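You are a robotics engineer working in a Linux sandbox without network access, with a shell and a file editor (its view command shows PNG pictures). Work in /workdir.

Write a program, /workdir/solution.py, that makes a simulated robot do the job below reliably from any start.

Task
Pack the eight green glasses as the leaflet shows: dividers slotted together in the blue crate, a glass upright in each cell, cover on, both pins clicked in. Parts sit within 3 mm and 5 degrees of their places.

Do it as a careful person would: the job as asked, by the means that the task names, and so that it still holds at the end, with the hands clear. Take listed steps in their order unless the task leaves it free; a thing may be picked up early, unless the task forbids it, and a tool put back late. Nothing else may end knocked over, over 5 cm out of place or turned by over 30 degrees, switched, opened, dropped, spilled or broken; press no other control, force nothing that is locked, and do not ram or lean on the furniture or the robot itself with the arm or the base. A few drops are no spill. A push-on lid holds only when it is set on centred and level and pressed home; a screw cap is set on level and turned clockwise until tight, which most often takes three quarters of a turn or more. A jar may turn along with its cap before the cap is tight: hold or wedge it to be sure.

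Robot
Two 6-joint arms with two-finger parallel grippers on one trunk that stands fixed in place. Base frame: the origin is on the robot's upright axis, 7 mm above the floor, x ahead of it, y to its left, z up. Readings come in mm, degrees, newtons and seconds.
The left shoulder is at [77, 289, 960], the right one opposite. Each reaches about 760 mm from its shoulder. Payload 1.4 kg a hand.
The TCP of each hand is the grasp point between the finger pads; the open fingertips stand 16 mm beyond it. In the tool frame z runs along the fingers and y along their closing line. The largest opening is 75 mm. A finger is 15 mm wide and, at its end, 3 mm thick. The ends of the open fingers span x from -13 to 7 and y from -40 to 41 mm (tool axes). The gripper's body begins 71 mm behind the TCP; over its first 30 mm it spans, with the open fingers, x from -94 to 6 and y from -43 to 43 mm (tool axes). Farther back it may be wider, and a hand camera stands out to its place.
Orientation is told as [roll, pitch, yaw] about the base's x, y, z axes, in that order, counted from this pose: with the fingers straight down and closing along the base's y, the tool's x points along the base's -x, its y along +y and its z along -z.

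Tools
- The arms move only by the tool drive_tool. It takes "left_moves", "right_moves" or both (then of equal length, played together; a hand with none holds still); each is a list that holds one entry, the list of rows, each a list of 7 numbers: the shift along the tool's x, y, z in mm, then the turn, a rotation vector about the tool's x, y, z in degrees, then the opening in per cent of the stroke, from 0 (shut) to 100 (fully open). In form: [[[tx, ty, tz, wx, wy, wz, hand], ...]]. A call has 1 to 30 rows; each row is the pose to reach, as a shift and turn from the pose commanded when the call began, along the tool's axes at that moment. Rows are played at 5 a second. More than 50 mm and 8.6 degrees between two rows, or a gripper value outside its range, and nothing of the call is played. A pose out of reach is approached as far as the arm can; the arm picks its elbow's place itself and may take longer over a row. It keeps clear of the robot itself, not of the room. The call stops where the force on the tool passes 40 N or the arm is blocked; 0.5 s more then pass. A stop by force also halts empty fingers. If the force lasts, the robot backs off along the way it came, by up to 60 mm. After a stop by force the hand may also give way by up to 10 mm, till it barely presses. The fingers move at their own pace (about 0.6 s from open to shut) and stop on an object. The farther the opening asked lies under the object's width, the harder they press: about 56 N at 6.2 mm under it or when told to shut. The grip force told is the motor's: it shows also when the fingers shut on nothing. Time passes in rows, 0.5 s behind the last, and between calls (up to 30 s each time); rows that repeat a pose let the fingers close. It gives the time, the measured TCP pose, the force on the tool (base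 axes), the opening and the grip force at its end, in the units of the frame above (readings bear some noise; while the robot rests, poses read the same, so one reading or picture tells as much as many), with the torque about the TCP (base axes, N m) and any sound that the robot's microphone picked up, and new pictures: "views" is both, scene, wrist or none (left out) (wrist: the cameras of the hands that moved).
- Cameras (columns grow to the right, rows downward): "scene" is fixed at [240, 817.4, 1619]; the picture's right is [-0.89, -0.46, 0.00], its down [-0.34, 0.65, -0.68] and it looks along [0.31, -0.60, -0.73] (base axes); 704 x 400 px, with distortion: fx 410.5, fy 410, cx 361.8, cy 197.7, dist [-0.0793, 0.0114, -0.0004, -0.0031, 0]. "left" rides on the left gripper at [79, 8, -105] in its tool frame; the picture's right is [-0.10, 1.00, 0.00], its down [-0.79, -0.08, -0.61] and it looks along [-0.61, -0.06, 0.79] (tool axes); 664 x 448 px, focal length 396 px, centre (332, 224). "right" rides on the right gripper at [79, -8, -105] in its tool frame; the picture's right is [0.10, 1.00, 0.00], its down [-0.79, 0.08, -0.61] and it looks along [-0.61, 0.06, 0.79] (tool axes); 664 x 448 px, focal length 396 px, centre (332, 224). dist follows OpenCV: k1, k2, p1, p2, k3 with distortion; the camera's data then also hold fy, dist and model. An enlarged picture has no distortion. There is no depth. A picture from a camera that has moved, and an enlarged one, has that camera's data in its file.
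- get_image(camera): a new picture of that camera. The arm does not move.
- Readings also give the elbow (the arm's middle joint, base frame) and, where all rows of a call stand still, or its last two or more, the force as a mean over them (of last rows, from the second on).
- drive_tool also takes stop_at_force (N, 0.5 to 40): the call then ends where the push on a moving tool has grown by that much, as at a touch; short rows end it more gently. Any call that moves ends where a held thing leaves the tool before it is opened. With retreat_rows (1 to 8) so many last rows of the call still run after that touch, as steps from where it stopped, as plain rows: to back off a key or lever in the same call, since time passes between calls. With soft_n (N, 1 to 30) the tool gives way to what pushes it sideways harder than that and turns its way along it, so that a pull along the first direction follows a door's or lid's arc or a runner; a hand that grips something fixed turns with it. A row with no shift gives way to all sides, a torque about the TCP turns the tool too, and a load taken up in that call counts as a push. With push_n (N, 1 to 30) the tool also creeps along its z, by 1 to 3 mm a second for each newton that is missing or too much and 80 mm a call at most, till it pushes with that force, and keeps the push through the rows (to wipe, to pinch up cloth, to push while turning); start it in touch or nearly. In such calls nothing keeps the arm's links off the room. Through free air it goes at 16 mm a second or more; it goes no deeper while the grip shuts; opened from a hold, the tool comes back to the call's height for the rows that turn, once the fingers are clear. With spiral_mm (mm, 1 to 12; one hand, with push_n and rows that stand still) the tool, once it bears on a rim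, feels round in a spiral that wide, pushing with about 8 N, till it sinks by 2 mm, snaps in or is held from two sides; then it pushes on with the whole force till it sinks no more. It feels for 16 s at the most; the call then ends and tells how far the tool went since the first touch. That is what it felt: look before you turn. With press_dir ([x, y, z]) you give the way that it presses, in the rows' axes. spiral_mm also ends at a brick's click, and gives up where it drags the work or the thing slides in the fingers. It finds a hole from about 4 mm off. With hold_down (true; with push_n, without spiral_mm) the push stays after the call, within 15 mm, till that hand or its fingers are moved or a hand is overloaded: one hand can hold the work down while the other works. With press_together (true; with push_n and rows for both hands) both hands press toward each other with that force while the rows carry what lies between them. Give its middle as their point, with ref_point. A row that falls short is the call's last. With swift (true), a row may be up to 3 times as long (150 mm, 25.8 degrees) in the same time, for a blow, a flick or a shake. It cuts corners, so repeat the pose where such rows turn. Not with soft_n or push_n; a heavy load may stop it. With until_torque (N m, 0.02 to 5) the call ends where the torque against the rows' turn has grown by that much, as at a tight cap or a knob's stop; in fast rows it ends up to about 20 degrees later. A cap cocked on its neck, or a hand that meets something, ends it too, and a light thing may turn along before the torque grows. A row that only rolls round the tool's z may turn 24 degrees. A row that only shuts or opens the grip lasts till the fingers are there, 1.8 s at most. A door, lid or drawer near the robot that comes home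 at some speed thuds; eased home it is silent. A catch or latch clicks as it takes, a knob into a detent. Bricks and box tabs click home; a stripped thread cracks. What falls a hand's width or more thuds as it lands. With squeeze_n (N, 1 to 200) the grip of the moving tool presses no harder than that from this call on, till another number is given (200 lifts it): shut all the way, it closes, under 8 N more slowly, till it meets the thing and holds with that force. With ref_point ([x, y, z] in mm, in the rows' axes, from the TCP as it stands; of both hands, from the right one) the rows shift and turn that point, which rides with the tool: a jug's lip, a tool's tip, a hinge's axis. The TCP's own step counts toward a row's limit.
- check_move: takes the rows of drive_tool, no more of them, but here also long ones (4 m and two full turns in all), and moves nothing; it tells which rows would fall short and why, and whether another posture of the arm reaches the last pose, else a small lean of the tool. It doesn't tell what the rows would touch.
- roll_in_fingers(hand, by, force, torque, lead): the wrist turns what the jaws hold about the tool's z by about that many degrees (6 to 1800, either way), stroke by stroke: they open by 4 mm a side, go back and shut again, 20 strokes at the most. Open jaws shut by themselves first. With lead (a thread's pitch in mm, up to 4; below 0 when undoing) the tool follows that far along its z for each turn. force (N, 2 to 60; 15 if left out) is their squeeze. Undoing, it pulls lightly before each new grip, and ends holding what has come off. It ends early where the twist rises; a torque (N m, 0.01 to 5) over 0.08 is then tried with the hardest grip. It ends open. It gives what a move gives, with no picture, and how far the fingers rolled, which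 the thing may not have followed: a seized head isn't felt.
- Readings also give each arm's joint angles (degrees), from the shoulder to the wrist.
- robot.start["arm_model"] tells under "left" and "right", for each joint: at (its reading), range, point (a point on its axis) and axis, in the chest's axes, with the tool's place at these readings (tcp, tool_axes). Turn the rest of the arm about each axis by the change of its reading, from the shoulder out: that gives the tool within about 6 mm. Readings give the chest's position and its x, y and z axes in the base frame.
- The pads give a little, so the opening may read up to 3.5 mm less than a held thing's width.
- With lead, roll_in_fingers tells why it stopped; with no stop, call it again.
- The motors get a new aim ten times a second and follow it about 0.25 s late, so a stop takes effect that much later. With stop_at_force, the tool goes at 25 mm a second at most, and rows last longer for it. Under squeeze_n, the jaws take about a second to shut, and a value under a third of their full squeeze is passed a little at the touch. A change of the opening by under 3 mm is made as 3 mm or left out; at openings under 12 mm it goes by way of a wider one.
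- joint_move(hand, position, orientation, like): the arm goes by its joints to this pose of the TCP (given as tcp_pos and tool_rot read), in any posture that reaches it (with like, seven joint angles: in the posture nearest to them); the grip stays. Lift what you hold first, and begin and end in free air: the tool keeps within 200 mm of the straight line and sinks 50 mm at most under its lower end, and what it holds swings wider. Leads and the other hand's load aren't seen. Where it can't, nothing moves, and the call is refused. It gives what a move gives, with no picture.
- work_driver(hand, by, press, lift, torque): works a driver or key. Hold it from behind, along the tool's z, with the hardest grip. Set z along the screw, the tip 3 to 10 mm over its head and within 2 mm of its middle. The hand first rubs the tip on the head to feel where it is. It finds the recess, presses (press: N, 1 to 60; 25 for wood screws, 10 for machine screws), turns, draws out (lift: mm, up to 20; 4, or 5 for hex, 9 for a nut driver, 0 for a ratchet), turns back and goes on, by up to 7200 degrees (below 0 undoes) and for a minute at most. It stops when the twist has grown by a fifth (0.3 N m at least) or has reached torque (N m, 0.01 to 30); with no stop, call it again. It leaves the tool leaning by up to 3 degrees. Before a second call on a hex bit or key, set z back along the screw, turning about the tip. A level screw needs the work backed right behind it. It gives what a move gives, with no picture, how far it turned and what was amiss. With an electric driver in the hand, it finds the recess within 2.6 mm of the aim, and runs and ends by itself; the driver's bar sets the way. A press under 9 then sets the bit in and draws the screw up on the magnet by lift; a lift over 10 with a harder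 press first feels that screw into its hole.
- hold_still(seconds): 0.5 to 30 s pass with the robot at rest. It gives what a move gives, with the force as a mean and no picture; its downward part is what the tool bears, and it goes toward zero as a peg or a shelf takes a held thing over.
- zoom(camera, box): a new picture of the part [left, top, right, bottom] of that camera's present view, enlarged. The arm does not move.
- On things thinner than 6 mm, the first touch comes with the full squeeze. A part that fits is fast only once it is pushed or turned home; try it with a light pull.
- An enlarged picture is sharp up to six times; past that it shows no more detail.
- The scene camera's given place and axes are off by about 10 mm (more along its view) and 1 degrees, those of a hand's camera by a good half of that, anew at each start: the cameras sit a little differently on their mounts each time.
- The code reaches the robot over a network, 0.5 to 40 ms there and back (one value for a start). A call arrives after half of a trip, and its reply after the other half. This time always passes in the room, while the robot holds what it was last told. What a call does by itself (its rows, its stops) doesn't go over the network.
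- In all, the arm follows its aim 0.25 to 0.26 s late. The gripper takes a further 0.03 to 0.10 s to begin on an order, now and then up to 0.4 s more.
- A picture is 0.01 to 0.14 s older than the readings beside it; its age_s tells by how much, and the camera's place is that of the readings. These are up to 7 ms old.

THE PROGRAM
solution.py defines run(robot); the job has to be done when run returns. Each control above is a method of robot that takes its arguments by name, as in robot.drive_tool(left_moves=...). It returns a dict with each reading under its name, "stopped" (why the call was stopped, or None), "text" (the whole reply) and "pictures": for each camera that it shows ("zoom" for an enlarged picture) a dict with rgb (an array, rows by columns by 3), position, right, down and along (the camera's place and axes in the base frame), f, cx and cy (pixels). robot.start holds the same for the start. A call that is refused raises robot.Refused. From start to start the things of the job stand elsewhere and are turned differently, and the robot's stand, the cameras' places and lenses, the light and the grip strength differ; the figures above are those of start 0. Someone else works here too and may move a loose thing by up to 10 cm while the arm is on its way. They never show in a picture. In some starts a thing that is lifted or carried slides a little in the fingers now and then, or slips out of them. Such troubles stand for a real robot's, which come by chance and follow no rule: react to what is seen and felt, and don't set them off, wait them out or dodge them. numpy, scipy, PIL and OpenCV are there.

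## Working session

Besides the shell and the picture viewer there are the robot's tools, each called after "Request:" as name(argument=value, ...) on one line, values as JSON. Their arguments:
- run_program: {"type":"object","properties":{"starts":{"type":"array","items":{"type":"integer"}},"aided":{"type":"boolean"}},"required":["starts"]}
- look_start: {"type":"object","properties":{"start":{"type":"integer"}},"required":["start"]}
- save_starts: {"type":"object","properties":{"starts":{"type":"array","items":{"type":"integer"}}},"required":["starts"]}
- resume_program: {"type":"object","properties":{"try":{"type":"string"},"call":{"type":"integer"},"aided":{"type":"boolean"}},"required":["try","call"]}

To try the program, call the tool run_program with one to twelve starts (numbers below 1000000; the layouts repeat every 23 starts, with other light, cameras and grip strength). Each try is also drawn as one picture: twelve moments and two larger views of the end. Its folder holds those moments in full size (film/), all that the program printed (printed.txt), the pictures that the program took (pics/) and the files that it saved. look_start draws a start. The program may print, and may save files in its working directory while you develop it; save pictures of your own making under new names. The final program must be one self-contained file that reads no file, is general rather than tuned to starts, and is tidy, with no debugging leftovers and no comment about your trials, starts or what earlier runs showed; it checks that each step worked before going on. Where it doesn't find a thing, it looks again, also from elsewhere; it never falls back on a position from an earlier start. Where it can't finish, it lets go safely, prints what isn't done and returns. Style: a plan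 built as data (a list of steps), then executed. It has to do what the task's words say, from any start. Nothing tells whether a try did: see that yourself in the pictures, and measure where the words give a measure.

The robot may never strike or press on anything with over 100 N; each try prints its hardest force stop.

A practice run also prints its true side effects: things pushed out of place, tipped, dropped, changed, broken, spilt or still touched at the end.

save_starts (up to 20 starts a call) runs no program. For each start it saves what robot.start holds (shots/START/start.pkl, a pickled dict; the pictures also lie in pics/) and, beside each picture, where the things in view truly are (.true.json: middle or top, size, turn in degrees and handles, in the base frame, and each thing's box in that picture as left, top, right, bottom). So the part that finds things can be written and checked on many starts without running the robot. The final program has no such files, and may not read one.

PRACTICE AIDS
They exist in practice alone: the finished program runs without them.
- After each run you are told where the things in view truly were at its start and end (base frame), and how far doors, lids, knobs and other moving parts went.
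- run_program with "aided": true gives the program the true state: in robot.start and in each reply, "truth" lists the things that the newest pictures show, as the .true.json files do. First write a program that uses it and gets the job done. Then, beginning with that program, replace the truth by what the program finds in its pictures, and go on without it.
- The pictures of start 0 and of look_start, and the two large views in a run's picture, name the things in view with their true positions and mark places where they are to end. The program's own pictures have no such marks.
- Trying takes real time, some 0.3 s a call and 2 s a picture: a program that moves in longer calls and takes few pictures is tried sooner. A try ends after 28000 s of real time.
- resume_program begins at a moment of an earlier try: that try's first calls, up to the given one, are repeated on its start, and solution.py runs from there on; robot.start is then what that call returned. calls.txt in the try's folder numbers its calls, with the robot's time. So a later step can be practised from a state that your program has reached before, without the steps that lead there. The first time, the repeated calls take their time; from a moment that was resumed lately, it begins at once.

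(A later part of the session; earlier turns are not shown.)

```bash
cd /workdir && wc -l src/*.py && cat src/g_choose.py
```

```text
    14 src/_head.py
   130 src/a_kin.py
   296 src/b_shapes.py
   168 src/b_things.py
   175 src/c_vision.py
   241 src/d_arm.py
   230 src/e_find.py
   261 src/f_bench.py
   192 src/g_choose.py
   243 src/h_scene.py
   385 src/i_hands.py
    42 src/j_run.py
  2377 total

# ---------------------------------------------------------------- choosing hands and grips
# Each way to hold a thing somewhere has a cost, in an array by arm, twin and grip.

NEVER, STOPOVER, CRATE_MOVE = 100.0, 5.0, 8.0
Move = namedtuple('Move', 'cost arm twin grip goal_twin')
WAYS = [spin(z=way) for way in range(0, 360, 30)]
RESTS = {  # how a thing can be set down for a while, each with its cost; a glass set down at a slant rights itself
    GLASS: [(0, np.eye(4))] + [(2, shift(z=5.6) @ way @ spin(y=15)) for way in WAYS]
    + [(9, shift(z=23.2) @ way @ spin(y=88) @ shift(z=-33)) for way in WAYS[::2]],
    PIN: [(0, shift(z=10.1) @ way @ spin(y=87) @ shift(z=-29)) for way in WAYS],
}


def crowding(gap):
    return np.where(gap > 0.3, 6 * np.exp(-np.maximum(gap, 0) / 2.5), NEVER)


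class Chooser:
    def __init__(self, bench, arms):
        self.bench, self.arms = bench, arms

    def strains(self, kind, frame, wary=0):
        """The costs of reach, of lean and of coming near what stays where it is; `wary` is that of bare reach."""
        tools = frame @ kind.holds
        costs = np.full((len(self.arms),) + tools.shape[:2], NEVER)
        rolls = (tilt(frame) > 45) & (abs(kind.grips[:, 2, 1]) < 0.5)
        askew = np.where(rolls, 0.12 if kind is PIN else 0.3, 0.45) if kind.round else 0.8
        upright = np.argwhere((tools[..., 2, 2] < -0.35) & (abs(tools[..., 2, 1]) < askew))
        tools = tools[tuple(upright.T)]
        for cost, arm in zip(costs, self.arms):
            joints, room = arm.reach(np.array([tools, shift(z=kind.lift) @ tools]))
            room = np.minimum(room, 160 - joints[..., 2]).min(0)
            good = room > 1
            if good.any():
                cost[tuple(upright[good].T)] = (
                    5 / (room[good] + 2) + wary * (room[good] < 3) + 4 * (1 + tools[good, 2, 2]) + 8 * tools[good, 2, 1] ** 2
                    + 0.3 * (joints[0, good, 5] / 120) ** 2 + 0.5 * (joints[0, good, 4] / 45) ** 2
                    + crowding(self.bench.headroom(balls_at(tools[good], HAND_BODY))))
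        return costs + kind.qualms

    @staticmethod
    def crowded(kind, frame, blocks, asked=True):
        """The costs of the open hand coming near these blocks, by twin and grip."""
        costs = np.zeros(kind.holds.shape[:2])
        asked = np.nonzero(np.broadcast_to(asked, costs.shape))
        if len(asked[0]):
            hands = balls_at(frame @ kind.holds[asked], gripper_balls(kind.widths[asked[1]] + SPARE))
            costs[asked] = crowding(gaps(blocks, hands))
        return costs

    def costs(self, kind, frame, blocks):
        costs = self.strains(kind, frame)
        for cost, arm, free in zip(costs, self.arms, costs < NEVER):
            if free.any():
                cost[free] += crowding(gaps(blocks, wrist_balls(arm.hand, frame @ kind.holds[free])) - 10)
        return costs + self.crowded(kind, frame, blocks, costs.min(0) < NEVER)

    def taking(self, thing, gone=()):
        """The costs of taking a thing from where it rests, when these others have gone."""
        return self.costs(thing.kind, thing.frame, self.bench.blocks([thing, *gone])) + thing.qualms

    def leaving(self, thing, goal):
        return self.costs(thing.kind, goal, self.bench.blocks([thing]))

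    def move(self, taking, leaving):
        both = taking.min(1) + leaving.min(1)
        arm, grip = np.unravel_index(both.argmin(), both.shape)
        return Move(both.min(), arm, taking[arm, :, grip].argmin(), grip, leaving[arm, :, grip].argmin())

    def push(self, pin):
        """The arm that best presses on a pin's head, and its tool's pose there in the pin's frame."""
        costs = self.costs(PIN_HEAD, pin.frame, self.bench.blocks([pin]))
        arm, twin, grip = np.unravel_index(costs.argmin(), costs.shape)
        if costs.min() >= NEVER:
            raise Trouble('no hand can press on the pin')
        return arm, PIN_HEAD.holds[twin, grip]

    @staticmethod
    def pairing(things, takings, leavings):
        """Which thing best goes to which seat: rows of cost, thing and seat."""
        kind, leavings, costs = things[0].kind, np.min(leavings, 2), []
        for thing, taking in zip(things, np.min(takings, 2)):
            possible = (tilt(thing.frame) < 45) | (kind.grips[:, 2, 2] > -0.66)  # after a stopover
            indirect = taking.min() + leavings[..., possible].min((1, 2)) + (STOPOVER if kind.round else NEVER)
            costs.append(np.minimum((taking + leavings).min((1, 2)), indirect))
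        rows, seats = linear_sum_assignment(np.power(costs, 1.5))
        return [(costs[row][seat], row, seat) for row, seat in zip(rows, seats)]

    def next_of(self, kind):
        """The thing of this kind to be packed next, and its seat."""
        bench = self.bench
        strays = sorted(bench.strays(kind), key=lambda thing: -thing.middle[2])
        seats = [seat for seat in bench.vacant(kind)
                 if not any(other.contains(apply(bench.crate.frame @ seat, kind.middle)) for other in strays[1:])]
        leavings = [self.strains(kind, bench.crate.frame @ seat) for seat in seats]
        if not (strays or bench.loose(kind)):
            raise Trouble(f'no {kind.name} is to be seen')
        for things in (strays[:1] or bench.loose(kind), bench.of(kind)):  # if need be, a packed one moves over
            takings = [self.strains(kind, thing.frame) for thing in things]
            cost, which, where = min((cost + self.taking(things[which]).min(), which, where)
                                     for cost, which, where in sorted(self.pairing(things, takings, leavings))[:4])
            if cost < NEVER or kind is not SHORT:
                break
        return things[which], seats[where]

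    def likely_hand(self, thing, goal):
        move = self.move(3 * self.strains(thing.kind, thing.frame), self.strains(thing.kind, goal))
        return HANDS[move.arm] if move.cost < 3 * NEVER else nearest_hand(thing.middle)

    def stopovers(self, thing):
        """Frames at which a glass or pin can be set down, on the bare table or on a board."""
        bench = self.bench
        spots = np.reshape([*bench.spots, *COARSE.level(bench.table)[bench.bare > 30]], (-1, 3))
        room = np.r_[np.full(len(bench.spots), 45), bench.bare[bench.bare > 30]]
        if len(spots):
            room = np.minimum(room, gaps(bench.blocks([thing]) + bench.scenery, as_balls(spots + UP * 10)[:, None]) - 10)
        while (room > 30).any():
            spot, narrow = spots[room.argmax()], 60 / (room.max() - 15)
            yield from ((narrow + qualm, pose(spot) @ rest) for qualm, rest in RESTS[thing.kind])
            room[np.linalg.norm(spots - spot, axis=1) < 40] = 0

    def route(self, thing, goal):
        """The next move of a thing, and the frame it leads to: the goal or a stopover."""
        taking, leaving = self.taking(thing), self.leaving(thing, goal)
        direct = self.move(taking, leaving)
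        routes = [(direct.cost, direct, goal)]
        if thing.kind.round and direct.cost > taking.min() + leaving.min() + STOPOVER:
            def via(costs):
                turning = (costs.min((1, 2)) + leaving.min((1, 2))).min() + 3 * STOPOVER  # with one more stopover
                return self.move(taking, costs).cost + min(self.move(costs, leaving).cost, turning) + 1

            frames = sorted(self.stopovers(thing), key=lambda pair: pair[0] + via(self.strains(thing.kind, pair[1])))
            for narrow, frame in frames[:80]:
                costs = self.leaving(thing, frame)
                routes.append((narrow + via(costs), self.move(taking, costs), frame))
        cost, move, frame = min(routes, key=lambda route: route[0])
        if cost >= NEVER:
            raise Trouble(f'no hand can take the {thing.kind.name} to its place')
        return move, frame

    def crate_places(self):
        """Frames near the crate at which it has room on the bare table, in mixed order, each with its margin."""
        bench = self.bench
        spots = COARSE.level(bench.table)[::4, ::4][bench.bare[::4, ::4] > CRATE_WIDTH + 5]
        spots = spots[np.linalg.norm(spots - bench.crate.frame[:3, 3], axis=1) < 260]
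        foot, blocks = lattice(*box(CRATE_BODY, CRATE_WIDTH, 0, 0), 20), bench.blocks([bench.crate]) + bench.scenery
        for k in np.random.default_rng(0).permutation(60 * len(spots)):
            frame = pose(spots[k // 60]) @ spin(z=6 * k % 360)
            margin = COARSE.at(bench.bare, apply(frame, foot)).min() - 7
            if margin > 0:
                margin = min(margin, gaps(blocks, as_balls(apply(frame, CRATE.hull))[None])[0] - 14)
            if margin > 0:
                yield frame, margin

    def crate_move(self):
        """A move that brings the crate to where the rest of the packing is much easier, or None."""
        bench, crate = self.bench, self.bench.crate
        work, inside, gone = [], blocks_of(CRATE, np.eye(4)), [crate]
        for kind, seats in SEATS.items():
            gone += bench.of(kind)
            takings = [self.taking(thing, gone) for thing in bench.loose(kind)]
            if takings:
                work.append((kind, takings, [(seat, self.crowded(kind, seat, inside)) for seat in bench.vacant(kind)]))
            inside += [part for seat in seats for part in blocks_of(kind, seat)]

        def effort(frame, limit):
            """The next divider has to go in here; for the rest the crate can be moved again, till it holds glasses."""
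            dividers, rest, total = [], 0.0, 0.0
            for kind, takings, seats in sorted(work, key=lambda part: part[0] is GLASS):
                leavings = [self.strains(kind, frame @ seat, 9) + crowded for seat, crowded in seats]
                pairs = self.pairing(bench.loose(kind), takings, leavings)
                costs = sorted(cost - takings[thing].min() for cost, thing, _ in pairs)
                dividers, rest = (dividers + costs, rest) if kind in (LONG, SHORT) else (dividers, rest + sum(costs))
                total = dividers[0] + np.minimum(dividers[1:], 50).sum() + min(rest, 48) if dividers else rest
                if total > limit:
                    break
            return total

        least, best = effort(crate.frame, np.inf) - CRATE_MOVE, None
        if least < 24:
            return None
        taking = self.taking(crate)
        for frame, margin in itertools.islice(self.crate_places(), 700):
            if (taking + self.strains(CRATE, frame)).min() < NEVER:
                cost = np.linalg.norm(frame[:3, 3] - crate.frame[:3, 3]) / 60 + 12 / (margin + 3)
                cost += effort(frame, least - cost)
                costs = cost + taking + (self.leaving(crate, frame) if cost < least else 0)
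                if costs.min() < least:
                    arm, twin, grip = np.unravel_index(costs.argmin(), costs.shape)
                    least, best = costs.min(), (Move(costs.min(), arm, twin, grip, twin), frame)
        return best
```

```bash
cd /workdir && cat src/j_run.py && ls runs/071_start143 && cat tools/lib.py && cat exp/dev.py
```

```text
# ---------------------------------------------------------------- the plan
# Each step is repeated until it tells that it is done.

PLAN = [
    ('calibrate the arms', Packer.get_ready),
    ('find the parts', Packer.survey),
    ('slot the long divider into the crate', Packer.fill, LONG),
    ('slot the short dividers onto it', Packer.fill, SHORT),
    ('stand a glass in each cell', Packer.fill, GLASS),
    ('put the cover on', Packer.fill, COVER),
    ('click both pins in', Packer.fill, PIN),
    ('take the hands away', Packer.clear_hands),
]


def perform(packer, action, *arguments):
    """Tells whether the step got done."""
    mishaps = 0
    for _ in range(36):
        try:
            if mishaps:
                packer.recover()
            if action(packer, *arguments):
                return True
            mishaps = 0
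        except Exception as trouble:  # whatever it is, the hand is freed and the step is tried again
            print(trouble)
            mishaps += 1
            if mishaps == 6:
                break
    return False


def run(robot):
    packer = Packer(robot)
    for number, (_, *step) in enumerate(PLAN):
        if not perform(packer, *step):
            undone = PLAN[number:-1] if perform(packer, Packer.clear_hands) else PLAN[number:]
            print('Not done:', '; '.join(name for name, *_ in undone) or 'nothing')
            return
calls.txt
dev.pkl
film
film.png
out.txt
pics
printed.txt
solution.py
import sys,pickle,json,glob,os,time
os.environ.setdefault('OMP_NUM_THREADS','1'); os.environ.setdefault('OPENBLAS_NUM_THREADS','1')
sys.path.insert(0,'/workdir/tools')
for _f in sorted(glob.glob(os.environ.get('SRC','/workdir/src')+'/*.py')): exec(compile(open(_f).read(),_f,'exec'))
from PIL import Image
from mont import mont
np.set_printoptions(precision=2,suppress=True,linewidth=200)
def load(run):
    log=pickle.load(open(run+'/log.pkl','rb')); out=[]; last={}
    F={c:sorted(glob.glob(f'{run}/pics/*_{c}.png'),key=lambda f:int(os.path.basename(f).split('_')[0])) for c in ('left','right','scene','zoom')}
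    for i,(name,kw,r) in enumerate(log):
        if 'left_tcp_pos' in r or 'right_tcp_pos' in r: last={**last,**r}
        for c,p in (r.get('pictures') or {}).items():
            f=F[c].pop(0) if F[c] else ''
            out.append(dict(i=i,cam=c,of=kw.get('camera',c),file=f,p=p,state=last,truth=r.get('truth')))
    return log,out
def rgb(d): return np.array(Image.open(d['file']).convert('RGB'))
def camT(p):
    U,_,V=np.linalg.svd(np.array([p['right'],p['down'],p['along']]).T); return pose(p['position'],U@V)
def draw(pic,items,z=1,box=None,clear=False,text=None):
    im=np.clip(as_float(pic),0,255).astype(np.uint8)
    if clear: im=np.where(pic.clear[...,None]>0,im,im//2+np.uint8([60,0,60]))
    l,t,r,b=box or (0,0,664,448)
    v=cv2.resize(im[t:b,l:r],None,fx=z,fy=z,interpolation=cv2.INTER_CUBIC)
    for k,(shape,T) in enumerate(items):
        e=shape(apply(inverse(T),pic.eye[:3,3])); X=apply(T,e.points)
        for u in pic.project(X):
            x,y=((u-[l,t]+.5)*z-.5).round().astype(int)
            if 0<=x<v.shape[1] and 0<=y<v.shape[0]: v[y:y+2,x:x+2]=(255,0,255) if e.cue[0]!=RED else (0,255,255)
    if text: cv2.putText(v,text,(4,14),0,.5,(255,255,0),1)
    return Image.fromarray(v)
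def drawfit(pic,shape,T,size=(664,448),reach=2.5,text=None,pad=12):
    e=shape(apply(inverse(T),pic.eye[:3,3]));X=apply(T,e.points);vis=pic.sees(X);U=pic.project(X)[vis]
    if not len(U): U=pic.project(X)
    lo=np.maximum(U.min(0)-pad,0);hi=np.minimum(U.max(0)+pad,[664,448]);z=min(np.array(size)/np.maximum(hi-lo,10))
    v=cv2.warpAffine(np.clip(as_float(pic),0,255).astype(np.uint8),np.array([[z,0,-lo[0]*z],[0,z,-lo[1]*z]]),size,flags=cv2.INTER_CUBIC)
    s=seek_edges(pic,shape,T,reach);good=set()
    if s: er,_=misfit(pic,T,*s[:3]);good={tuple(x) for x in s[0][abs(er)<.4*reach]}
    for u,x in zip(U,e.points[vis]):
        a,b=((u-lo)*z).round().astype(int);v[max(b-1,0):b+1,max(a-1,0):a+1]=(0,255,0) if tuple(x) in good else (255,0,255)
    if text: cv2.putText(v,text,(4,14),0,.45,(255,255,0),1)
    return Image.fromarray(v)
class Run:
    def __init__(s,run):
        s.run=run if '/' in run else sorted(glob.glob(f'runs/*_start{run}'))[-1]; s.D=pickle.load(open(s.run+'/dev.pkl','rb')); s.P=s.D['pics']
        F={c:sorted(glob.glob(f'{s.run}/pics/*_{c}.png'),key=lambda f:int(os.path.basename(f).split('_')[0])) for c in ('left','right','zoom')}
        for c in F:
            mine=[d for d in s.P if d['cam']==c]
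            fs=F[c][len(F[c])-len(mine):] if len(F[c])>=len(mine) else F[c][(c!='zoom'):]
            for d,f in zip(mine,fs): d['file']=f
    def pic(s,k):
        d=s.P[k]; p=Picture(dict(rgb=rgb(d),f=d['f'],cx=d['c'][0]+.5,cy=d['c'][1]+.5),d['eye'],d['gains']); p.clear=cv2.imdecode(d['clear'],0); p.d=d; p.k=k; return p
    def marks(s,n): return [(s.pic(k),T) for m,k,T in s.D['marks'] if m==n]
def plane(p,T,o,a,b,ra,rb,z,step=5):
    A,Bv=np.meshgrid(np.arange(*ra,1/z),np.arange(rb[1],rb[0],-1/z)); X=np.array(o)+A[...,None]*np.array(a)+Bv[...,None]*np.array(b)
    v=np.clip(sample(as_float(p),p.project(apply(T,X)),cv2.INTER_CUBIC),0,255).astype(np.uint8)
    for x in range(-(-int(ra[0])//step)*step,int(ra[1]),step):
        i=int(round((x-ra[0])*z))
        if x%(2*step)==0: cv2.putText(v,str(x),(i-10,10),0,.35,(0,255,255),1)
        for y in range(-(-int(rb[0])//step)*step,int(rb[1]),step):
            j=int(round((rb[1]-y)*z)); v[j:j+2,i:i+2]=(255,0,255)
            if y%(2*step)==0: cv2.putText(v,str(y),(0,j+4),0,.35,(0,255,255),1)
    return Image.fromarray(v)
def mapview(B,pics,extra=()):
    G=FINE; acc=np.zeros(G.xy.shape[:2]+(3,)); w=np.zeros(G.xy.shape[:2])
    for p in pics:
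        for c in range(3): f,s=G.flatten(p,as_float(p)[...,c],B.table); acc[...,c]+=f
        w+=s
    im=np.ascontiguousarray(np.clip(acc/np.maximum(w,1e-3)[...,None],0,255).astype(np.uint8))
    cs,_=cv2.findContours(cv2.resize((B.bare>0).astype(np.uint8),im.shape[1::-1]),cv2.RETR_LIST,cv2.CHAIN_APPROX_NONE); cv2.drawContours(im,cs,-1,(0,255,0),1)
    for col,bl in (((255,0,255),B.clutter),((255,255,0),B.blocks()),((255,0,0),extra)):
        for f,h,*_ in bl:
            P=(apply(f,corners(-h,h))[:,:2]-G.corner)/G.cell; cv2.polylines(im,[cv2.convexHull(P[:,::-1].round().astype(np.int32))],True,col,1)
    return Image.fromarray(im[::-1,::-1][40:,100:-130])
class Rb: pass
def state(R,n):
    r=Rb(); r.start=pickle.load(open('/workdir/shots/0/start.pkl','rb')); J=Packer(r); n=max(k for k in R.D['states'] if k<=n); S=pickle.loads(R.D['states'][n]); B=J.bench
    vars(B).update(S['bench']); B.clutter=[Block(*b) for b in B.clutter]; B.bare=R.D['bare']; B.things=[]
    if 'back' not in S['bench']: b=B.clutter.pop(0); B.back=b.frame@shift(-b.half[0],0,-b.half[2])
    for name,v in S['things']: t=Thing([k for k in (CRATE,*FINDERS) if k.name==name][0],v['frame']); vars(t).update(v); B.things.append(t)
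    for h,(v,k) in S['arms'].items(): vars(J.arms[h]).update(v); J.arms[h].held=None if k is None else B.things[k]
    return J
def track(R,name):
    last=None
    for k,d in enumerate(R.P):
        now=[(t['centre'],t['yaw'],t['tilt']) for t in d['truth'] or [] if name in t['name']]
        if now and (last is None or any(min(np.linalg.norm(np.subtract(a[0],b[0])) for b in last)>2.5 for a in now)): print('p%d c%d'%(k,d['n']),now); last=now
def gshape(th,patch=None):
    def f(eye):
        if eye[2] - GLASS_HEIGHT < th * math.hypot(eye[0], eye[1]):
            return (patch or GLASS_PATCH)(eye)
        through = GLASS_FLOOR.points + (eye - GLASS_FLOOR.points) * (GLASS_HEIGHT - 10.5) / max(eye[2] - 10.5, 1)
        outer = ((GLASS_FOOT.points - eye) * GLASS_FOOT.side).sum(1) > 0.06 * eye[2]
        return join([GLASS_RIM, keep(GLASS_FLOOR, np.hypot(through[:, 0], through[:, 1]) < 20),
                 keep(GLASS_FOOT, outer == (eye[2] > 0))] + limbs((4, 22), (58, 24.3), eye, ANY, 6))
    return f
FR=(1.5,0.6,1.5,1.8,2,1.8)


# ======== development harness (not part of the final program)
import pickle, time, sys, traceback
np.set_printoptions(precision=1,suppress=True,linewidth=220)
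DEV=dict(pics=[],calls=[],truth=None,t=0.,n=0,marks=[])
def say(*a): print('[%d %.0fs p%d]'%(DEV['n'],DEV['t'],len(DEV['pics'])-1),*a,flush=True)
DROP=dict(rows=None)
def maybe_drop(robot,name,kw):
    if DROP['rows'] is None or name!='drive_tool' or not JOB.busy.held: return
    a=JOB.busy; key=a.hand+'_moves'; rows=[list(r) for r in kw[key][0]]; k=DROP['rows']
    if k>=len(rows): DROP['rows']-=len(rows); return
    DROP['rows']=None; rows=(rows+rows[-1:]*3)[:k+3]
    for r in rows[k:]: r[6]=min(100,(a.width+9)/.75)
    robot.drive_tool(**{key:[rows]}); DEV['n']+=1; r=robot.drive_tool(**{key:[[[0]*7]*3]}); say('NOTE practice drop'); return {**r,'stopped':'the held thing left the tool'}
class Rec:
    def __init__(s,robot): s.r=robot; s.start=robot.start; s.Refused=robot.Refused; DEV['truth']=robot.start.get('truth')
    def __getattr__(s,name):
        def f(**kw):
            DEV['n']+=1
            try: r=maybe_drop(s.r,name,kw) or getattr(s.r,name)(**kw)
            except s.Refused as e: say('REFUSED',name,e); raise
            DEV['t']=r.get('time_s',DEV['t'])
            if r.get('pictures'): DEV['truth']=r.get('truth')
            DEV['calls'].append((name,kw,{k:v for k,v in r.items() if k not in('pictures','truth')}))
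            extra=[l for l in r.get('text','').split('\n') if l and not l.startswith(('time_s','left_','right_','chest')) and 'joints allow' not in l and (r.get('stopped') or 'stops so far' not in l)]
            if name in('drive_tool','joint_move','hold_still') and (extra or r.get('stopped')): say('TEXT',name,r.get('stopped'),' | '.join(extra)[:300])
            return r
        return f
_picture=Arm.picture
def _pic(self,box=None):
    p=_picture(self); p.k=len(DEV['pics'])
    DEV['pics'].append(dict(cam=self.hand if box is None else 'zoom',hand=self.hand,eye=p.eye.copy(),gains=p.gains,f=p.focal,c=p.centre,clear=cv2.imencode('.png',p.clear)[1],truth=DEV['truth'],
        tool=self.tool,hold=self.hold.copy(),held=self.held and self.held.kind.name,width=self.width,n=DEV['n'],t=DEV['t']))
    return p
Arm.picture=_pic
_cal=Arm.calibrate
def _calib(self,S):
    C,m=_cal(self,S)
    if len(S)>=10 or m.max()>9: say('cal',self.hand,C[:3,3],'%.1f'%heading(C),m,self.errors if len(S)>=10 else '')
    return C,m
Arm.calibrate=_calib
def true_things(name): return [t for t in DEV['truth'] or [] if name in t['name']]
NAMES={LONG:'long div',SHORT:'short div',COVER:'cover',GLASS:'dessert',PIN:'pin',CRATE:'blue glass',HOLDER:'holder'}
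def true_in_crate(kind,near):
    c=true_things('blue glass'); T=true_things(NAMES[kind])
    if not c or not T: return None
    C=facing(pose((*c[0]['centre'][:2],c[0]['foot_top_z'][0]),turn((0,0,c[0]['yaw']))),JOB.bench.crate.frame)
    return min((np.r_[apply(inverse(C),(*t['centre'][:2],t['foot_top_z'][0]))-near,t['tilt']] for t in T),key=lambda d:np.linalg.norm(d[:3]))
_refit=refit
def refit(picture,shape,guess,*a):
    f=_refit(picture,shape,guess,*a); who=sys._getframe(1).f_code.co_name
    if who.startswith(('<','find')): return f
    say('  fit',who,'%.2f'%f.share,f.count,difference(guess,f.frame))
    e=shape(apply(inverse(f.frame),picture.eye[:3,3])); DEV.setdefault('fits',[]).append((getattr(picture,'k',None),who,Edges(*(np.float32(c) if c.ndim>1 else c for c in e))._asdict(),f.frame,guess)); return f
def traced(cls,name,before=None,after=None):
    old=getattr(cls,name)
    def new(self,*a,**k):
        if before: say(name.upper(),*before(self,*a,**k))
        r=old(self,*a,**k)
        w=after and after(self,r,*a,**k)
        if w: say(name,'->',*w)
        return r
    setattr(cls,name,new)
def snapshot():
    B=JOB.bench; K=lambda t:B.things.index(t) if t in B.things else None
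    DEV.setdefault('states',{})[DEV['n']]=pickle.dumps(dict(things=[(t.kind.name,{k:v for k,v in vars(t).items() if k not in('kind','shape')}) for t in B.things],bench={k:([tuple(b) for b in v] if k=='clutter' else v) for k,v in vars(B).items() if k not in('things','bare','fallen')},
        arms={h:({k:v for k,v in vars(a).items() if k not in('robot','held')},K(a.held)) for h,a in JOB.arms.items()},busy=JOB.busy and JOB.busy.hand)); DEV['bare']=np.float32(B.bare); return 'call %d cpu %.0f'%(DEV['n'],time.process_time())
def restore(J,D,n):
    S=pickle.loads(D['states'][n]); B=J.bench; vars(B).update(S['bench']); B.clutter=[Block(*b) for b in B.clutter]; B.bare=D['bare']; B.things=[]
    if 'back' not in S['bench']: b=B.clutter.pop(0); B.back=b.frame@shift(-b.half[0],0,-b.half[2])
    for name,v in S['things']: t=Thing([k for k in NAMES if k.name==name][0],v['frame']); vars(t).update(v); B.things.append(t)
    for h,(v,k) in S['arms'].items(): vars(J.arms[h]).update(v); J.arms[h].held=None if k is None else B.things[k]
    J.busy=S['busy'] and J.arms[S['busy']]
_init=Packer.__init__
def _newinit(self,robot):
    global JOB
    JOB=self
    if 'RESUME' in globals():
        def apart(r):
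            T=[d for d in pickle.load(open('/workdir/runs/%s/dev.pkl'%r[0],'rb'))['pics'] if d['n']<=r[1]][-1]['truth']
            return np.mean([min(np.linalg.norm(np.subtract(a['centre'],b['centre'])) for b in T) for a in robot.start['truth']])
        run_,n=min(RESUME,key=apart); print('resumed',run_,n); robot.start={**pickle.load(open('/workdir/shots/0/start.pkl','rb'))}; _init(self,robot); restore(self,pickle.load(open('/workdir/runs/%s/dev.pkl'%run_,'rb')),n); DEV['n']=n; del PLAN[:2]
    else: _init(self,robot)
Packer.__init__=_newinit
traced(Packer,'carry',lambda s,k:(k.name,len(s.bench.vacant(k)),snapshot()))
traced(Chooser,'route',lambda s,t,g:(snapshot(),))
traced(Chooser,'crate_move',lambda s:(snapshot(),[(k.name[:5],len(s.bench.of(k))) for k in FINDERS]),lambda s,r:(r and (int(r[0].arm),difference(s.bench.crate.frame,facing(r[1],s.bench.crate.frame))),))
traced(Packer,'take',lambda s,a,t,m:(a.hand,t.kind.name,t.middle,'tilt %.0f lean %.0f cost %.1f grip'%(tilt(t.frame),180-tilt(t.frame@t.kind.holds[m.twin,m.grip]),m.cost),m.grip),lambda s,r,a,t,m:('width',a.width,'lag',a.lag))
traced(Packer,'insert',None,lambda s,r,a,seat,m:('TRUE',[true_in_crate(k,seat[:3,3]) for k,ss in SEATS.items() if any(np.allclose(x[:3,3],seat[:3,3]) for x in ss)]))
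traced(Packer,'offer',None,lambda s,r,a,seat,o:(r,o,'%.1f'%s.height(a,seat)))
traced(Packer,'click_in',lambda s,p:(snapshot(),),lambda s,r,p:(s.busy.hand,'lean %.0f'%(180-tilt(s.busy.tool)),p.clicked,true_in_crate(PIN,p.seat[:3,3])))
traced(Arm,'press',None,lambda s,r,f,o=None:(f,s.tool[:3,3],DEV['calls'][-1][2].get(s.hand+'_ft_force')) if f>4 else None)
traced(Scout,'locate_crate',lambda s,a:(a.hand,),lambda s,r,a:(s.bench.crate.frame[:3,3],heading(s.bench.crate.frame)))
def held_error(s,r,a,p):
    F=inverse(s.bench.crate.frame)@a.tool@a.hold; c=true_things('blue glass'); T=true_things(NAMES[a.held.kind]); m=apply(F,a.held.kind.middle)
    if not c or not T: return ('width',a.width)
    C=facing(pose((*c[0]['centre'][:2],c[0]['foot_top_z'][0]),turn((0,0,c[0]['yaw']))),s.bench.crate.frame)
    t=min(T,key=lambda t:np.linalg.norm(apply(inverse(C),t['centre'])-m))
    return 'width',a.width,'true-est',apply(inverse(C),t['centre'])-m,'yaw %.1f tilt %s/%.1f'%(wrap(t['yaw']-c[0]['yaw']-heading(F),90),t['tilt'],tilt(F))
traced(Packer,'see_held',None,held_error)
traced(Packer,'rock',lambda s,a,seat,o:('%.1f'%s.height(a,seat),'%.3f'%(inverse(s.bench.crate.frame)@a.tool@a.hold)[2,0]),lambda s,r,a,seat,o:(r,'%.1f'%s.height(a,seat)))
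traced(Packer,'regrip',lambda s,a,m:())
traced(Packer,'set_down',lambda s,a,f:(f[:3,3],))
import builtins
def print(*a,**k):
    builtins.print(*a,**k)
    if a and isinstance(a[0],Exception) and not isinstance(a[0],Trouble): builtins.print('UNEXPECTED',traceback.format_exc())
_run=globals().get('run')
def run(robot):
    old=sys.stdout; sys.stdout=open('out.txt','w'); t=time.process_time()
    try: (globals().get('experiment') or _run)(Rec(robot))
    except Exception: traceback.print_exc(file=sys.stdout); print(traceback.format_exc().split("\n")[-2],file=old)
    finally:
        say('cpu %.0f'%(time.process_time()-t)); pickle.dump(DEV,open('dev.pkl','wb')); sys.stdout.close(); sys.stdout=old
```

```bash
cd /workdir && grep -n "CRATE_MOVE\|crate_move\|CARRY" runs/071_start143/out.txt | head -40; cat src/i_hands.py
```

```text
4:[86 144s p37] CRATE_MOVE call 86 cpu 17 [('long ', 1), ('short', 3), ('cover', 1), ('glass', 8), ('pin', 2), ('pin h', 1)]
5:[86 144s p37] crate_move -> None
6:[86 144s p37] CARRY long divider 1 call 86 cpu 19
30:[117 196s p46] CRATE_MOVE call 117 cpu 20 [('long ', 1), ('short', 3), ('cover', 1), ('glass', 8), ('pin', 2), ('pin h', 1)]
31:[117 196s p46] crate_move -> None
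32:[117 196s p46] CARRY short divider 3 call 117 cpu 22
53:[145 234s p54] CRATE_MOVE call 145 cpu 23 [('long ', 1), ('short', 3), ('cover', 1), ('glass', 8), ('pin', 2), ('pin h', 1)]
54:[145 234s p54] crate_move -> None
55:[145 234s p54] CARRY short divider 2 call 145 cpu 24
76:[175 274s p62] CRATE_MOVE call 175 cpu 25 [('long ', 1), ('short', 3), ('cover', 1), ('glass', 8), ('pin', 2), ('pin h', 1)]
77:[175 274s p62] crate_move -> None
78:[175 274s p62] CARRY short divider 1 call 175 cpu 27
102:[208 318s p71] CRATE_MOVE call 208 cpu 28 [('long ', 1), ('short', 3), ('cover', 1), ('glass', 8), ('pin', 2), ('pin h', 1)]
103:[208 318s p71] crate_move -> None
104:[208 318s p71] CARRY glass 8 call 208 cpu 29
132:[243 366s p82] CARRY glass 7 call 243 cpu 31
162:[278 405s p93] CARRY glass 6 call 278 cpu 33
189:[310 446s p103] CARRY glass 5 call 310 cpu 35
222:[346 486s p115] CARRY glass 4 call 346 cpu 36
255:[389 532s p127] CARRY glass 3 call 389 cpu 38
285:[426 575s p138] CARRY glass 2 call 426 cpu 39
312:[460 620s p148] CARRY glass 1 call 460 cpu 41
360:[507 672s p164] CARRY cover 1 call 507 cpu 43
393:[556 746s p177] CARRY pin 2 call 556 cpu 44
436:[644 870s p199] CARRY pin 2 call 644 cpu 51
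478:[735 996s p220] CARRY pin 2 call 735 cpu 57
519:[819 1099s p240] CARRY pin 2 call 819 cpu 63
560:[903 1208s p260] CARRY pin 2 call 903 cpu 70
601:[983 1316s p280] CARRY pin 2 call 983 cpu 77
642:[1065 1429s p300] CARRY pin 2 call 1065 cpu 83
683:[1146 1539s p320] CARRY pin 2 call 1146 cpu 90
726:[1232 1650s p342] CARRY pin 2 call 1232 cpu 98
770:[1322 1763s p365] CARRY pin 2 call 1322 cpu 105
811:[1403 1871s p385] CARRY pin 2 call 1403 cpu 111
852:[1484 1979s p405] CARRY pin 2 call 1484 cpu 116
893:[1566 2089s p425] CARRY pin 2 call 1566 cpu 122
935:[1650 2197s p446] CARRY pin 2 call 1650 cpu 128
977:[1738 2308s p467] CARRY pin 2 call 1738 cpu 134
1019:[1820 2416s p488] CARRY pin 2 call 1820 cpu 140
1060:[1900 2523s p508] CARRY pin 2 call 1900 cpu 147

# ---------------------------------------------------------------- handling

# Where a thing is offered to its seat, one after the other: along the fingers' plane, across it, and turned.
OFFERS = [(0, 0, 0)] * 2 + [sign * np.array(offset) for offset in
                            [(2.5, 0, 0), (0, 2, 0), (2, 2, 0), (2, -2, 0), (5, 0, 0), (0, 0, 0.8), (0, 4.5, 0), (8, 0, 0)]
                            for sign in (0, -1, 1)]
PUSHES = (4, 8, 12, 15, 18, 21, 24, 27, 30, 33, 35)  # N on a pin
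SLIDES = [shift(x, 0, z) @ spin(y=pitch) for x, z, pitch in
          [(4, 0, 0), (-4, 0, 0), (8, 0, 0), (-8, 0, 0), (0, 4, 0), (0, 8, 0), (0, -4, 0), (0, 0, 5), (0, 0, -5),
           (0, 0, 10), (0, 0, -10), (0, 4, 5), (0, 4, -5)]]
SWINGS = [spin(y=sign * pitch) for pitch in (16, 23, 32) for sign in (1, -1)]  # a round thing is held at two points only


def raised(tool, height):
    return shift(z=height) @ tool


def backed_off(tool, distance):
    """The pose from which open fingers go straight down over what they are to grip."""
    return pose(distance * unit(UP - tool[2, 1] * tool[:3, 1])) @ tool


def clicked(arm):
    return 'snap' in arm.heard or 'click' in arm.heard


def skidded(arm, goal):
    return np.hypot(*arm.misses(goal).mean(0)[:2]) > 8


class Packer(Scout):
    """Takes things, carries them and puts them into their seats."""

    def __init__(self, robot):
        super().__init__(robot)
        self.chooser = Chooser(self.bench, list(self.arms.values()))

    def see_held(self, arm, picture):
        """Measures how the thing sits in the fingers."""
        kind = arm.held.kind
        if not arm.holding:
            raise Trouble(f'the {kind.name} has slipped out of the hand')
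        shape = self.bench.crate_shape() if kind is CRATE else kind.shape
        found = refit(picture, placed(shape, arm.grasp), arm.tool, 2.5, (1.5, 0.6, 1.5, 1.8, 2, 1.8),
                      SLIDES + SWINGS if kind.round else SLIDES, 0.2)
        if found.share > kind.shares[0] and found.count > 11:
            arm.hold = inverse(arm.tool) @ found.frame @ arm.grasp
            if found.share > kind.shares[1]:
                arm.grasp = arm.hold

    def opening(self, tool, thing, width):
        """An opening that leaves the fingers as much room outside as inside."""
        gap = gaps(self.bench.blocks([thing]), balls_at(tool[None], gripper_balls(width + SPARE)))[0]
        return width + np.clip(SPARE / 2 + gap, 5, 14)

    def take(self, arm, thing, move):
        """Brings the open fingers down over a thing and grips it."""
        def see_grip(look):
            if not self.see_thing(look, thing, 2.5, 0.3):
                raise Trouble(f'the {kind.name} is not between the fingers')
            return thing.frame @ hold

        kind = thing.kind
        hold, width = kind.holds[move.twin, move.grip], kind.widths[move.grip]
        opening, arm.opening = self.opening(thing.frame @ hold, thing, width), STROKE
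        thing.shun(hold)  # until it has worked
        picture = self.bench.peek(arm, backed_off(thing.frame @ hold, 55), thing.hull, kind.aside)
        if not self.see_thing(picture, thing, *((6, 0.55) if thing.looks < 2 else (3, 0.3))):
            raise Trouble(f'the {kind.name} is not where it was')
        arm.opening = opening
        self.bench.travel(arm, backed_off(thing.frame @ hold, 45))
        arm.settle(backed_off(thing.frame @ hold, 30), (opening - width) / 6)
        arm.slide(thing.frame @ hold, 9)
        if np.linalg.norm(difference(arm.tool, thing.frame @ hold)[:3]) > 9:
            raise Trouble(f'the hand does not get down to the {kind.name}')
        arm.home_in(see_grip, 1.2)
        self.close_on(arm, thing, move)
        thing.qualms, thing.looks = 0.0, 0

    def close_on(self, arm, thing, move):
        """Grips the thing that is between the open fingers."""
        kind, before = thing.kind, arm.tool
        grip, width = kind.grips[move.grip], kind.widths[move.grip]
        for squeeze in (6, 200) if kind.round else (200,):
            arm.grip(0, squeeze_n=squeeze)
            if not max(0.45 * width, width - 4.8) < arm.width < 1.04 * width + 0.9:
                raise Trouble(f'the fingers missed the {kind.name}')
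        slip = difference(inverse(grip), inverse(before) @ thing.frame @ kind.twins[move.twin])
        arm.grasp = arm.hold = inverse(grip) @ nudge(slip * [1, 0, 1, 0, 1, 0])
        arm.held, thing.frame, thing.seat = thing, before @ arm.hold, None
        for part in self.bench.packed if kind is CRATE else ():
            part.seat = kind.twins[move.twin] @ part.seat
        self.bench.vacate(thing)

    def lift(self, arm):
        arm.slide(raised(arm.tool, arm.held.kind.lift), 16)
        self.see_held(arm, arm.picture())

    def regrip(self, arm, move):
        """Stands the held divider beside its rack and grips it anew: edge-on, a slide in the fingers hardly shows."""
        def see_grip(look):  # it may lean on a finger, so the hand follows it only along its length
            seen = refit(look, thing.kind.shape, thing.frame, 5, (4, 1, 0.3, 5, 0.1, 1), SLIDES[:4])
            thing.frame = thing.frame @ shift(difference(thing.frame, seen.frame)[0])
            return thing.frame @ grip

        thing = arm.held
        grip = thing.kind.grips[move.grip]
        frames = np.array([levelled(thing.frame) @ shift(y=y) for y in (-14, 14)])
        frame = frames[gaps(self.bench.blocks([thing]), balls_at(frames @ grip, gripper_balls(12))).argmax()]
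        arm.slide(raised(arm.tool, 35))
        self.bench.travel(arm, raised(frame @ grip, thing.kind.lift + 20))
        arm.settle(raised(frame @ grip, 45), 1.5)
        arm.slide(raised(frame @ grip, 5), 6)
        arm.held, rack, thing.frame = None, thing.frame, frame
        arm.grip(9)
        arm.slide(frame @ grip)
        arm.home_in(see_grip, 2.5)
        self.close_on(arm, thing, move._replace(twin=0))
        self.lift(arm)
        thing.frame = rack

    def let_go(self, arm):
        thing = arm.held
        thing.frame, arm.held = arm.tool @ arm.hold, None
        self.bench.set_crate(self.bench.crate.frame)
        arm.press(0)
        arm.grip(self.opening(arm.tool, thing, arm.width + 1.5))
        arm.slide(backed_off(arm.tool, 50), 16)

    def set_down(self, arm, frame):
        kind = arm.held.kind
        self.bench.travel(arm, raised(frame @ inverse(arm.hold), kind.lift))
        self.see_held(arm, arm.picture())
        arm.settle(raised(frame @ inverse(arm.hold), 20), 1.2, 16)
        arm.slide(raised(frame @ inverse(arm.hold), -6), 5)
        arm.press(2)
        self.let_go(arm)

    def over(self, arm, seat, height, offer=(0, 0, 0)):
        """The tool's pose when what it holds is so high over that seat."""
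        frame = self.bench.crate.frame @ shift(z=height) @ seat
        return frame @ shift(*offer[:2]) @ spin(z=offer[2]) @ inverse(arm.hold)

    def height(self, arm, seat):
        """How high the held thing is over its seat."""
        return (inverse(self.bench.crate.frame @ seat) @ arm.tool @ arm.hold)[2, 3]

    def approach(self, arm, seat):
        """Takes the held thing high over its seat, making sure of the crate on the way."""
        kind, crate = arm.held.kind, self.bench.crate
        for _ in range(2):
            picture = self.bench.peek(arm, self.over(arm, seat, kind.lift), apply(crate.frame, CRATE_POINTS))
            self.see_held(arm, picture)
            if self.see_crate(arm, picture, *((0.8, 0.25) if kind is COVER else (7, 0.55))):
                break
            self.locate_crate(self.use(HANDS[arm.hand == 'left']) if kind is COVER else arm)
            self.use(arm.hand)
        self.bench.travel(arm, self.over(arm, seat, kind.lift))
        arm.settle(self.over(arm, seat, kind.lift - 10), 2.5)

    def align(self, arm, seat, height, offer, within):
        """Sees the held thing and the crate in one picture, and brings the thing to that height over its seat."""
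        def see_both(picture):
            self.see_held(arm, picture)
            if arm.held.kind is not COVER and not self.see_crate(arm, picture, 2, 0.4) and height > 1:
                raise Trouble('the crate is not where it was')
            return self.over(arm, seat, height, offer)

        arm.home_in(see_both, within)

    def lower(self, arm, seat, height, offer):
        """Lowers the held thing gently to that height over its seat; tells whether it got there."""
        for _ in range(2):  # a stretched arm trails far behind at first
            arm.slide(self.over(arm, seat, height, offer), 7)
            if self.height(arm, seat) < height + 8:
                return True
        return False

    def rock(self, arm, seat, offer):
        """Rocks a divider that has turned in the fingers and jams between the crate's walls; tells whether it sank."""
        hold = arm.hold
        heights = -arm.misses(self.over(arm, seat, 0, offer))[:, 2]
        if heights.max() > 35 or np.ptp(heights) > 5:  # it rests on the rim
            return False
        for pitch in (-3, 3, -6, 0):
            arm.hold = hold @ spin(y=pitch * np.sign(inverse(hold)[0, 3]))
            arm.slide(self.over(arm, seat, 0, offer), 7)
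            if self.height(arm, seat) < 10:
                return True
        return False

    def offer(self, arm, seat, offer):
        """Lowers the held thing gently into the mouth of its seat; tells whether it went in."""
        kind = arm.held.kind
        for height in (kind.entry + 6, kind.entry - 14, 10)[:3 if kind.entry > 20 else 1]:
            if not (self.lower(arm, seat, height, offer) or kind in (LONG, SHORT) and self.rock(arm, seat, offer)):
                return False
            if height > kind.entry:
                self.align(arm, seat, kind.entry + 4, offer, 1.5 if kind is GLASS else 0.8)
        if kind is GLASS:  # nothing guides it to the middle of its cell
            self.align(arm, seat, 0.7, (0.9, 0, 0), 0.6)
        elif kind is PIN:  # pressed this far, it stands firmly enough for the last push
            arm.slide(self.over(arm, seat, 0, offer), 7)
            for force in PUSHES[:3]:
                arm.press(force, self.over(arm, seat, 0, offer))
                if skidded(arm, self.over(arm, seat, 0, offer)) and not clicked(arm):
                    return False
        else:
            arm.slide(self.over(arm, seat, -3, offer), 7)
            arm.press(4)
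        return self.height(arm, seat) < {GLASS: 7, COVER: 3, PIN: 6}.get(kind, 14) or clicked(arm)

    def insert(self, arm, seat, move):
        """Offers the held thing to its seat till it goes in, and leaves it there."""
        thing, arm.heard, in_place = arm.held, '', False
        for count, offer in enumerate(OFFERS[:8] if thing.kind is GLASS else OFFERS):
            try:
                if count > 1 and not any(offer) and thing.kind in (LONG, SHORT) and not self.bench.strays(thing.kind):
                    self.regrip(arm, move)
                if not (any(offer) and in_place):
                    self.approach(arm, seat)
                if self.offer(arm, seat, offer):
                    break
                in_place = True
            except Trouble:
                in_place = False
                if not arm.holding:
                    raise
            arm.slide(raised(arm.tool, max(thing.kind.entry + 8 - self.height(arm, seat), 8)))
        else:
            thing.qualms = 3.0 * (np.arange(len(thing.kind.grips)) == move.grip)
            raise Trouble(f'the {thing.kind.name} does not go into its seat')
        self.leave_in(arm, seat)

    def leave_in(self, arm, seat):
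        """Lets go of a thing in its seat and checks how it sits."""
        thing = arm.held
        self.let_go(arm)
        thing.seat, thing.clicked = seat, clicked(arm)
        self.bench.set_crate(self.bench.crate.frame)
        self.confirm(arm, thing)

    def ease_cover_down(self):
        """Wiggles a cover that is pinned at one end and has sprung onto the crate's rim at the other."""
        self.search(COVER)
        cover, seat = self.chooser.next_of(COVER)
        move, _ = self.chooser.route(cover, cover.frame)
        arm = self.use(HANDS[move.arm])
        self.take(arm, cover, move)
        seat = facing(seat, inverse(self.bench.crate.frame) @ cover.frame)
        with contextlib.suppress(Trouble):
            for x, y, _ in [*ring([(0, 5)]), (0, 0, 0)]:
                arm.slide(self.over(arm, seat, -2, (x, y, 0)), 4)
        self.leave_in(arm, seat)

    def click_in(self, pin):
        """Presses with the shut fingertips on the head of a pin that stands in its hole, till it clicks."""
        def see_head(look):
            if not self.see_crate(arm, look, 2, 0.3):
                raise Trouble('the crate is not where it was')
            return raised(pose(askew) @ pin.frame @ touch, 13)

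        bench = self.bench
        which, touch = self.chooser.push(pin)
        arm = self.use(HANDS[which])
        arm.opening = STROKE
        picture = bench.peek(arm, raised(pin.frame @ touch, 45), np.r_[pin.hull, apply(bench.crate.frame, CRATE_POINTS)])
        if not self.see_crate(arm, picture, 7):
            picture = self.locate_crate(arm)
        askew = (self.confirm(arm, pin, picture) - pin.frame)[:3] @ [0, 0, PIN_LENGTH, 1] * [1, 1, 0]
        askew -= np.clip(askew, -1.5, 1.5)
        arm.opening, arm.heard = 0, ''
        bench.travel(arm, raised(pose(askew) @ pin.frame @ touch, 30))
        arm.slide(raised(pose(askew) @ pin.frame @ touch, 16))
        arm.home_in(see_head, 0.8)
        arm.slide(pose(askew) @ pin.frame @ touch, 5)
        with contextlib.suppress(Trouble):  # as the pin snaps home, the hand may be stopped
            for force in PUSHES:
                arm.press(force, pin.frame @ touch)
                if clicked(arm) or force > 8 and skidded(arm, pin.frame @ touch):
                    break
            arm.press(4)
        pin.clicked = clicked(arm)
        arm.slide(raised(arm.tool, 40))

    def rake(self, arm, glass):
        """Rolls a glass that lies too far off to be gripped toward the arm, under the shut fingers."""
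        x, y, _ = glass.middle - ARM_FOOT[arm.hand]
        top = pose(glass.middle + UP * GLASS_RADIUS) @ spin(z=math.degrees(math.atan2(y, x)))
        slant = grips([(0, 0)], [72])[0] @ spin(z=70)
        overlap = max((reach for reach in range(8, 22, 2) if arm.reach(top @ shift(reach - 15) @ slant)[1] > 3), default=0)
        if not overlap:
            raise Trouble('a glass has rolled out of reach')
        arm.opening = 0
        self.bench.travel(arm, top @ shift(-50, 0, 35) @ slant)
        arm.settle(top @ shift(overlap - 15, 0, 18) @ slant, 2)
        arm.slide(top @ shift(overlap - 15, 0, -2) @ slant, 5)
        arm.slide(top @ shift(-40, 0, 0) @ slant, 10)
        arm.slide(top @ shift(-60, 0, 50) @ slant)
        self.bench.lose(glass, glass.frame)

    def carry(self, kind):
        """Brings one thing of this kind into a seat, if need be by way of stopovers at which it is gripped anew."""
        bench = self.bench
        thing, seat = self.chooser.next_of(kind)
        for _ in range(4):
            goal = bench.crate.frame @ seat
            if thing.seat is None and not self.inspect(self.use(self.chooser.likely_hand(thing, goal)), thing):
                break
            if kind is GLASS and tilt(thing.frame) > 45 and self.chooser.strains(kind, thing.frame).min() >= NEVER:
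                self.rake(self.busy, thing)
                break
            move, frame = self.chooser.route(thing, goal)
            arm = self.use(HANDS[move.arm])
            if kind is COVER:  # it will veil the crate, so that is measured beforehand
                tool = raised(goal @ kind.holds[move.goal_twin, move.grip], kind.lift)
                if not self.see_crate(arm, bench.peek(arm, tool, apply(bench.crate.frame, CRATE_POINTS)), 7):
                    self.locate_crate(arm)
                    break
            self.take(arm, thing, move)
            self.lift(arm)
            if frame is goal:
                self.insert(arm, seat @ kind.twins[move.goal_twin], move)
                break
            self.set_down(arm, frame @ kind.twins[move.goal_twin])

    def move_crate(self):
        """Moves the crate, while it is still light, to where it is easier to pack; tells whether that was needed."""
        bench = self.bench
        better = not any(thing.kind is GLASS for thing in bench.packed) and self.chooser.crate_move()
        if better:
            move, frame = better
            arm = self.use(HANDS[move.arm])
            before = bench.crate.frame
            self.locate_crate(arm)
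            if np.linalg.norm(difference(before, bench.crate.frame)) < 8:
                self.take(arm, bench.crate, move)
                self.lift(arm)
                self.set_down(arm, frame @ CRATE.twins[move.goal_twin])
                self.locate_crate(arm)
        return bool(better)

    def fill(self, kind):
        """One more step toward having a thing in each seat of its kind; tells whether all are seen to be there."""
        bench = self.bench
        proud = [pin for pin in bench.packed if pin.kind is PIN and not pin.clicked]
        if kind is PIN and bench.vacant(COVER):
            self.ease_cover_down()
        elif proud:
            self.click_in(proud[0])
            self.confirm(self.busy, *bench.of(COVER))
        elif bench.vacant(kind):
            self.search(kind)
            if not self.move_crate():
                self.carry(kind)
        else:
            picture = self.locate_crate(self.busy)
            for thing in bench.of(kind) if kind.round else ():
                self.confirm(self.busy, thing, picture)
            return not bench.vacant(kind)
        return False

    def recover(self):
        """Frees the working hand after a mishap: what it still holds goes back to where it was taken from."""
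        arm = self.busy
        if arm is None:
            return
        if not arm.holding:
            if arm.held:
                self.bench.lose(arm.held, arm.tool @ arm.hold)
                self.robot.hold_still(seconds=4)
            arm.held = None
            arm.grip(min(max(arm.width + 6, 12), STROKE))
        if arm.tool[2, 3] < self.bench.table + 150:
            arm.slide(raised(arm.tool, 45))
        if arm.held:
            self.set_down(arm, arm.held.frame)

    def clear_hands(self):
        if self.busy and self.busy.held:
            self.recover()
        for arm in self.arms.values():
            self.rest(arm)
        return True
```

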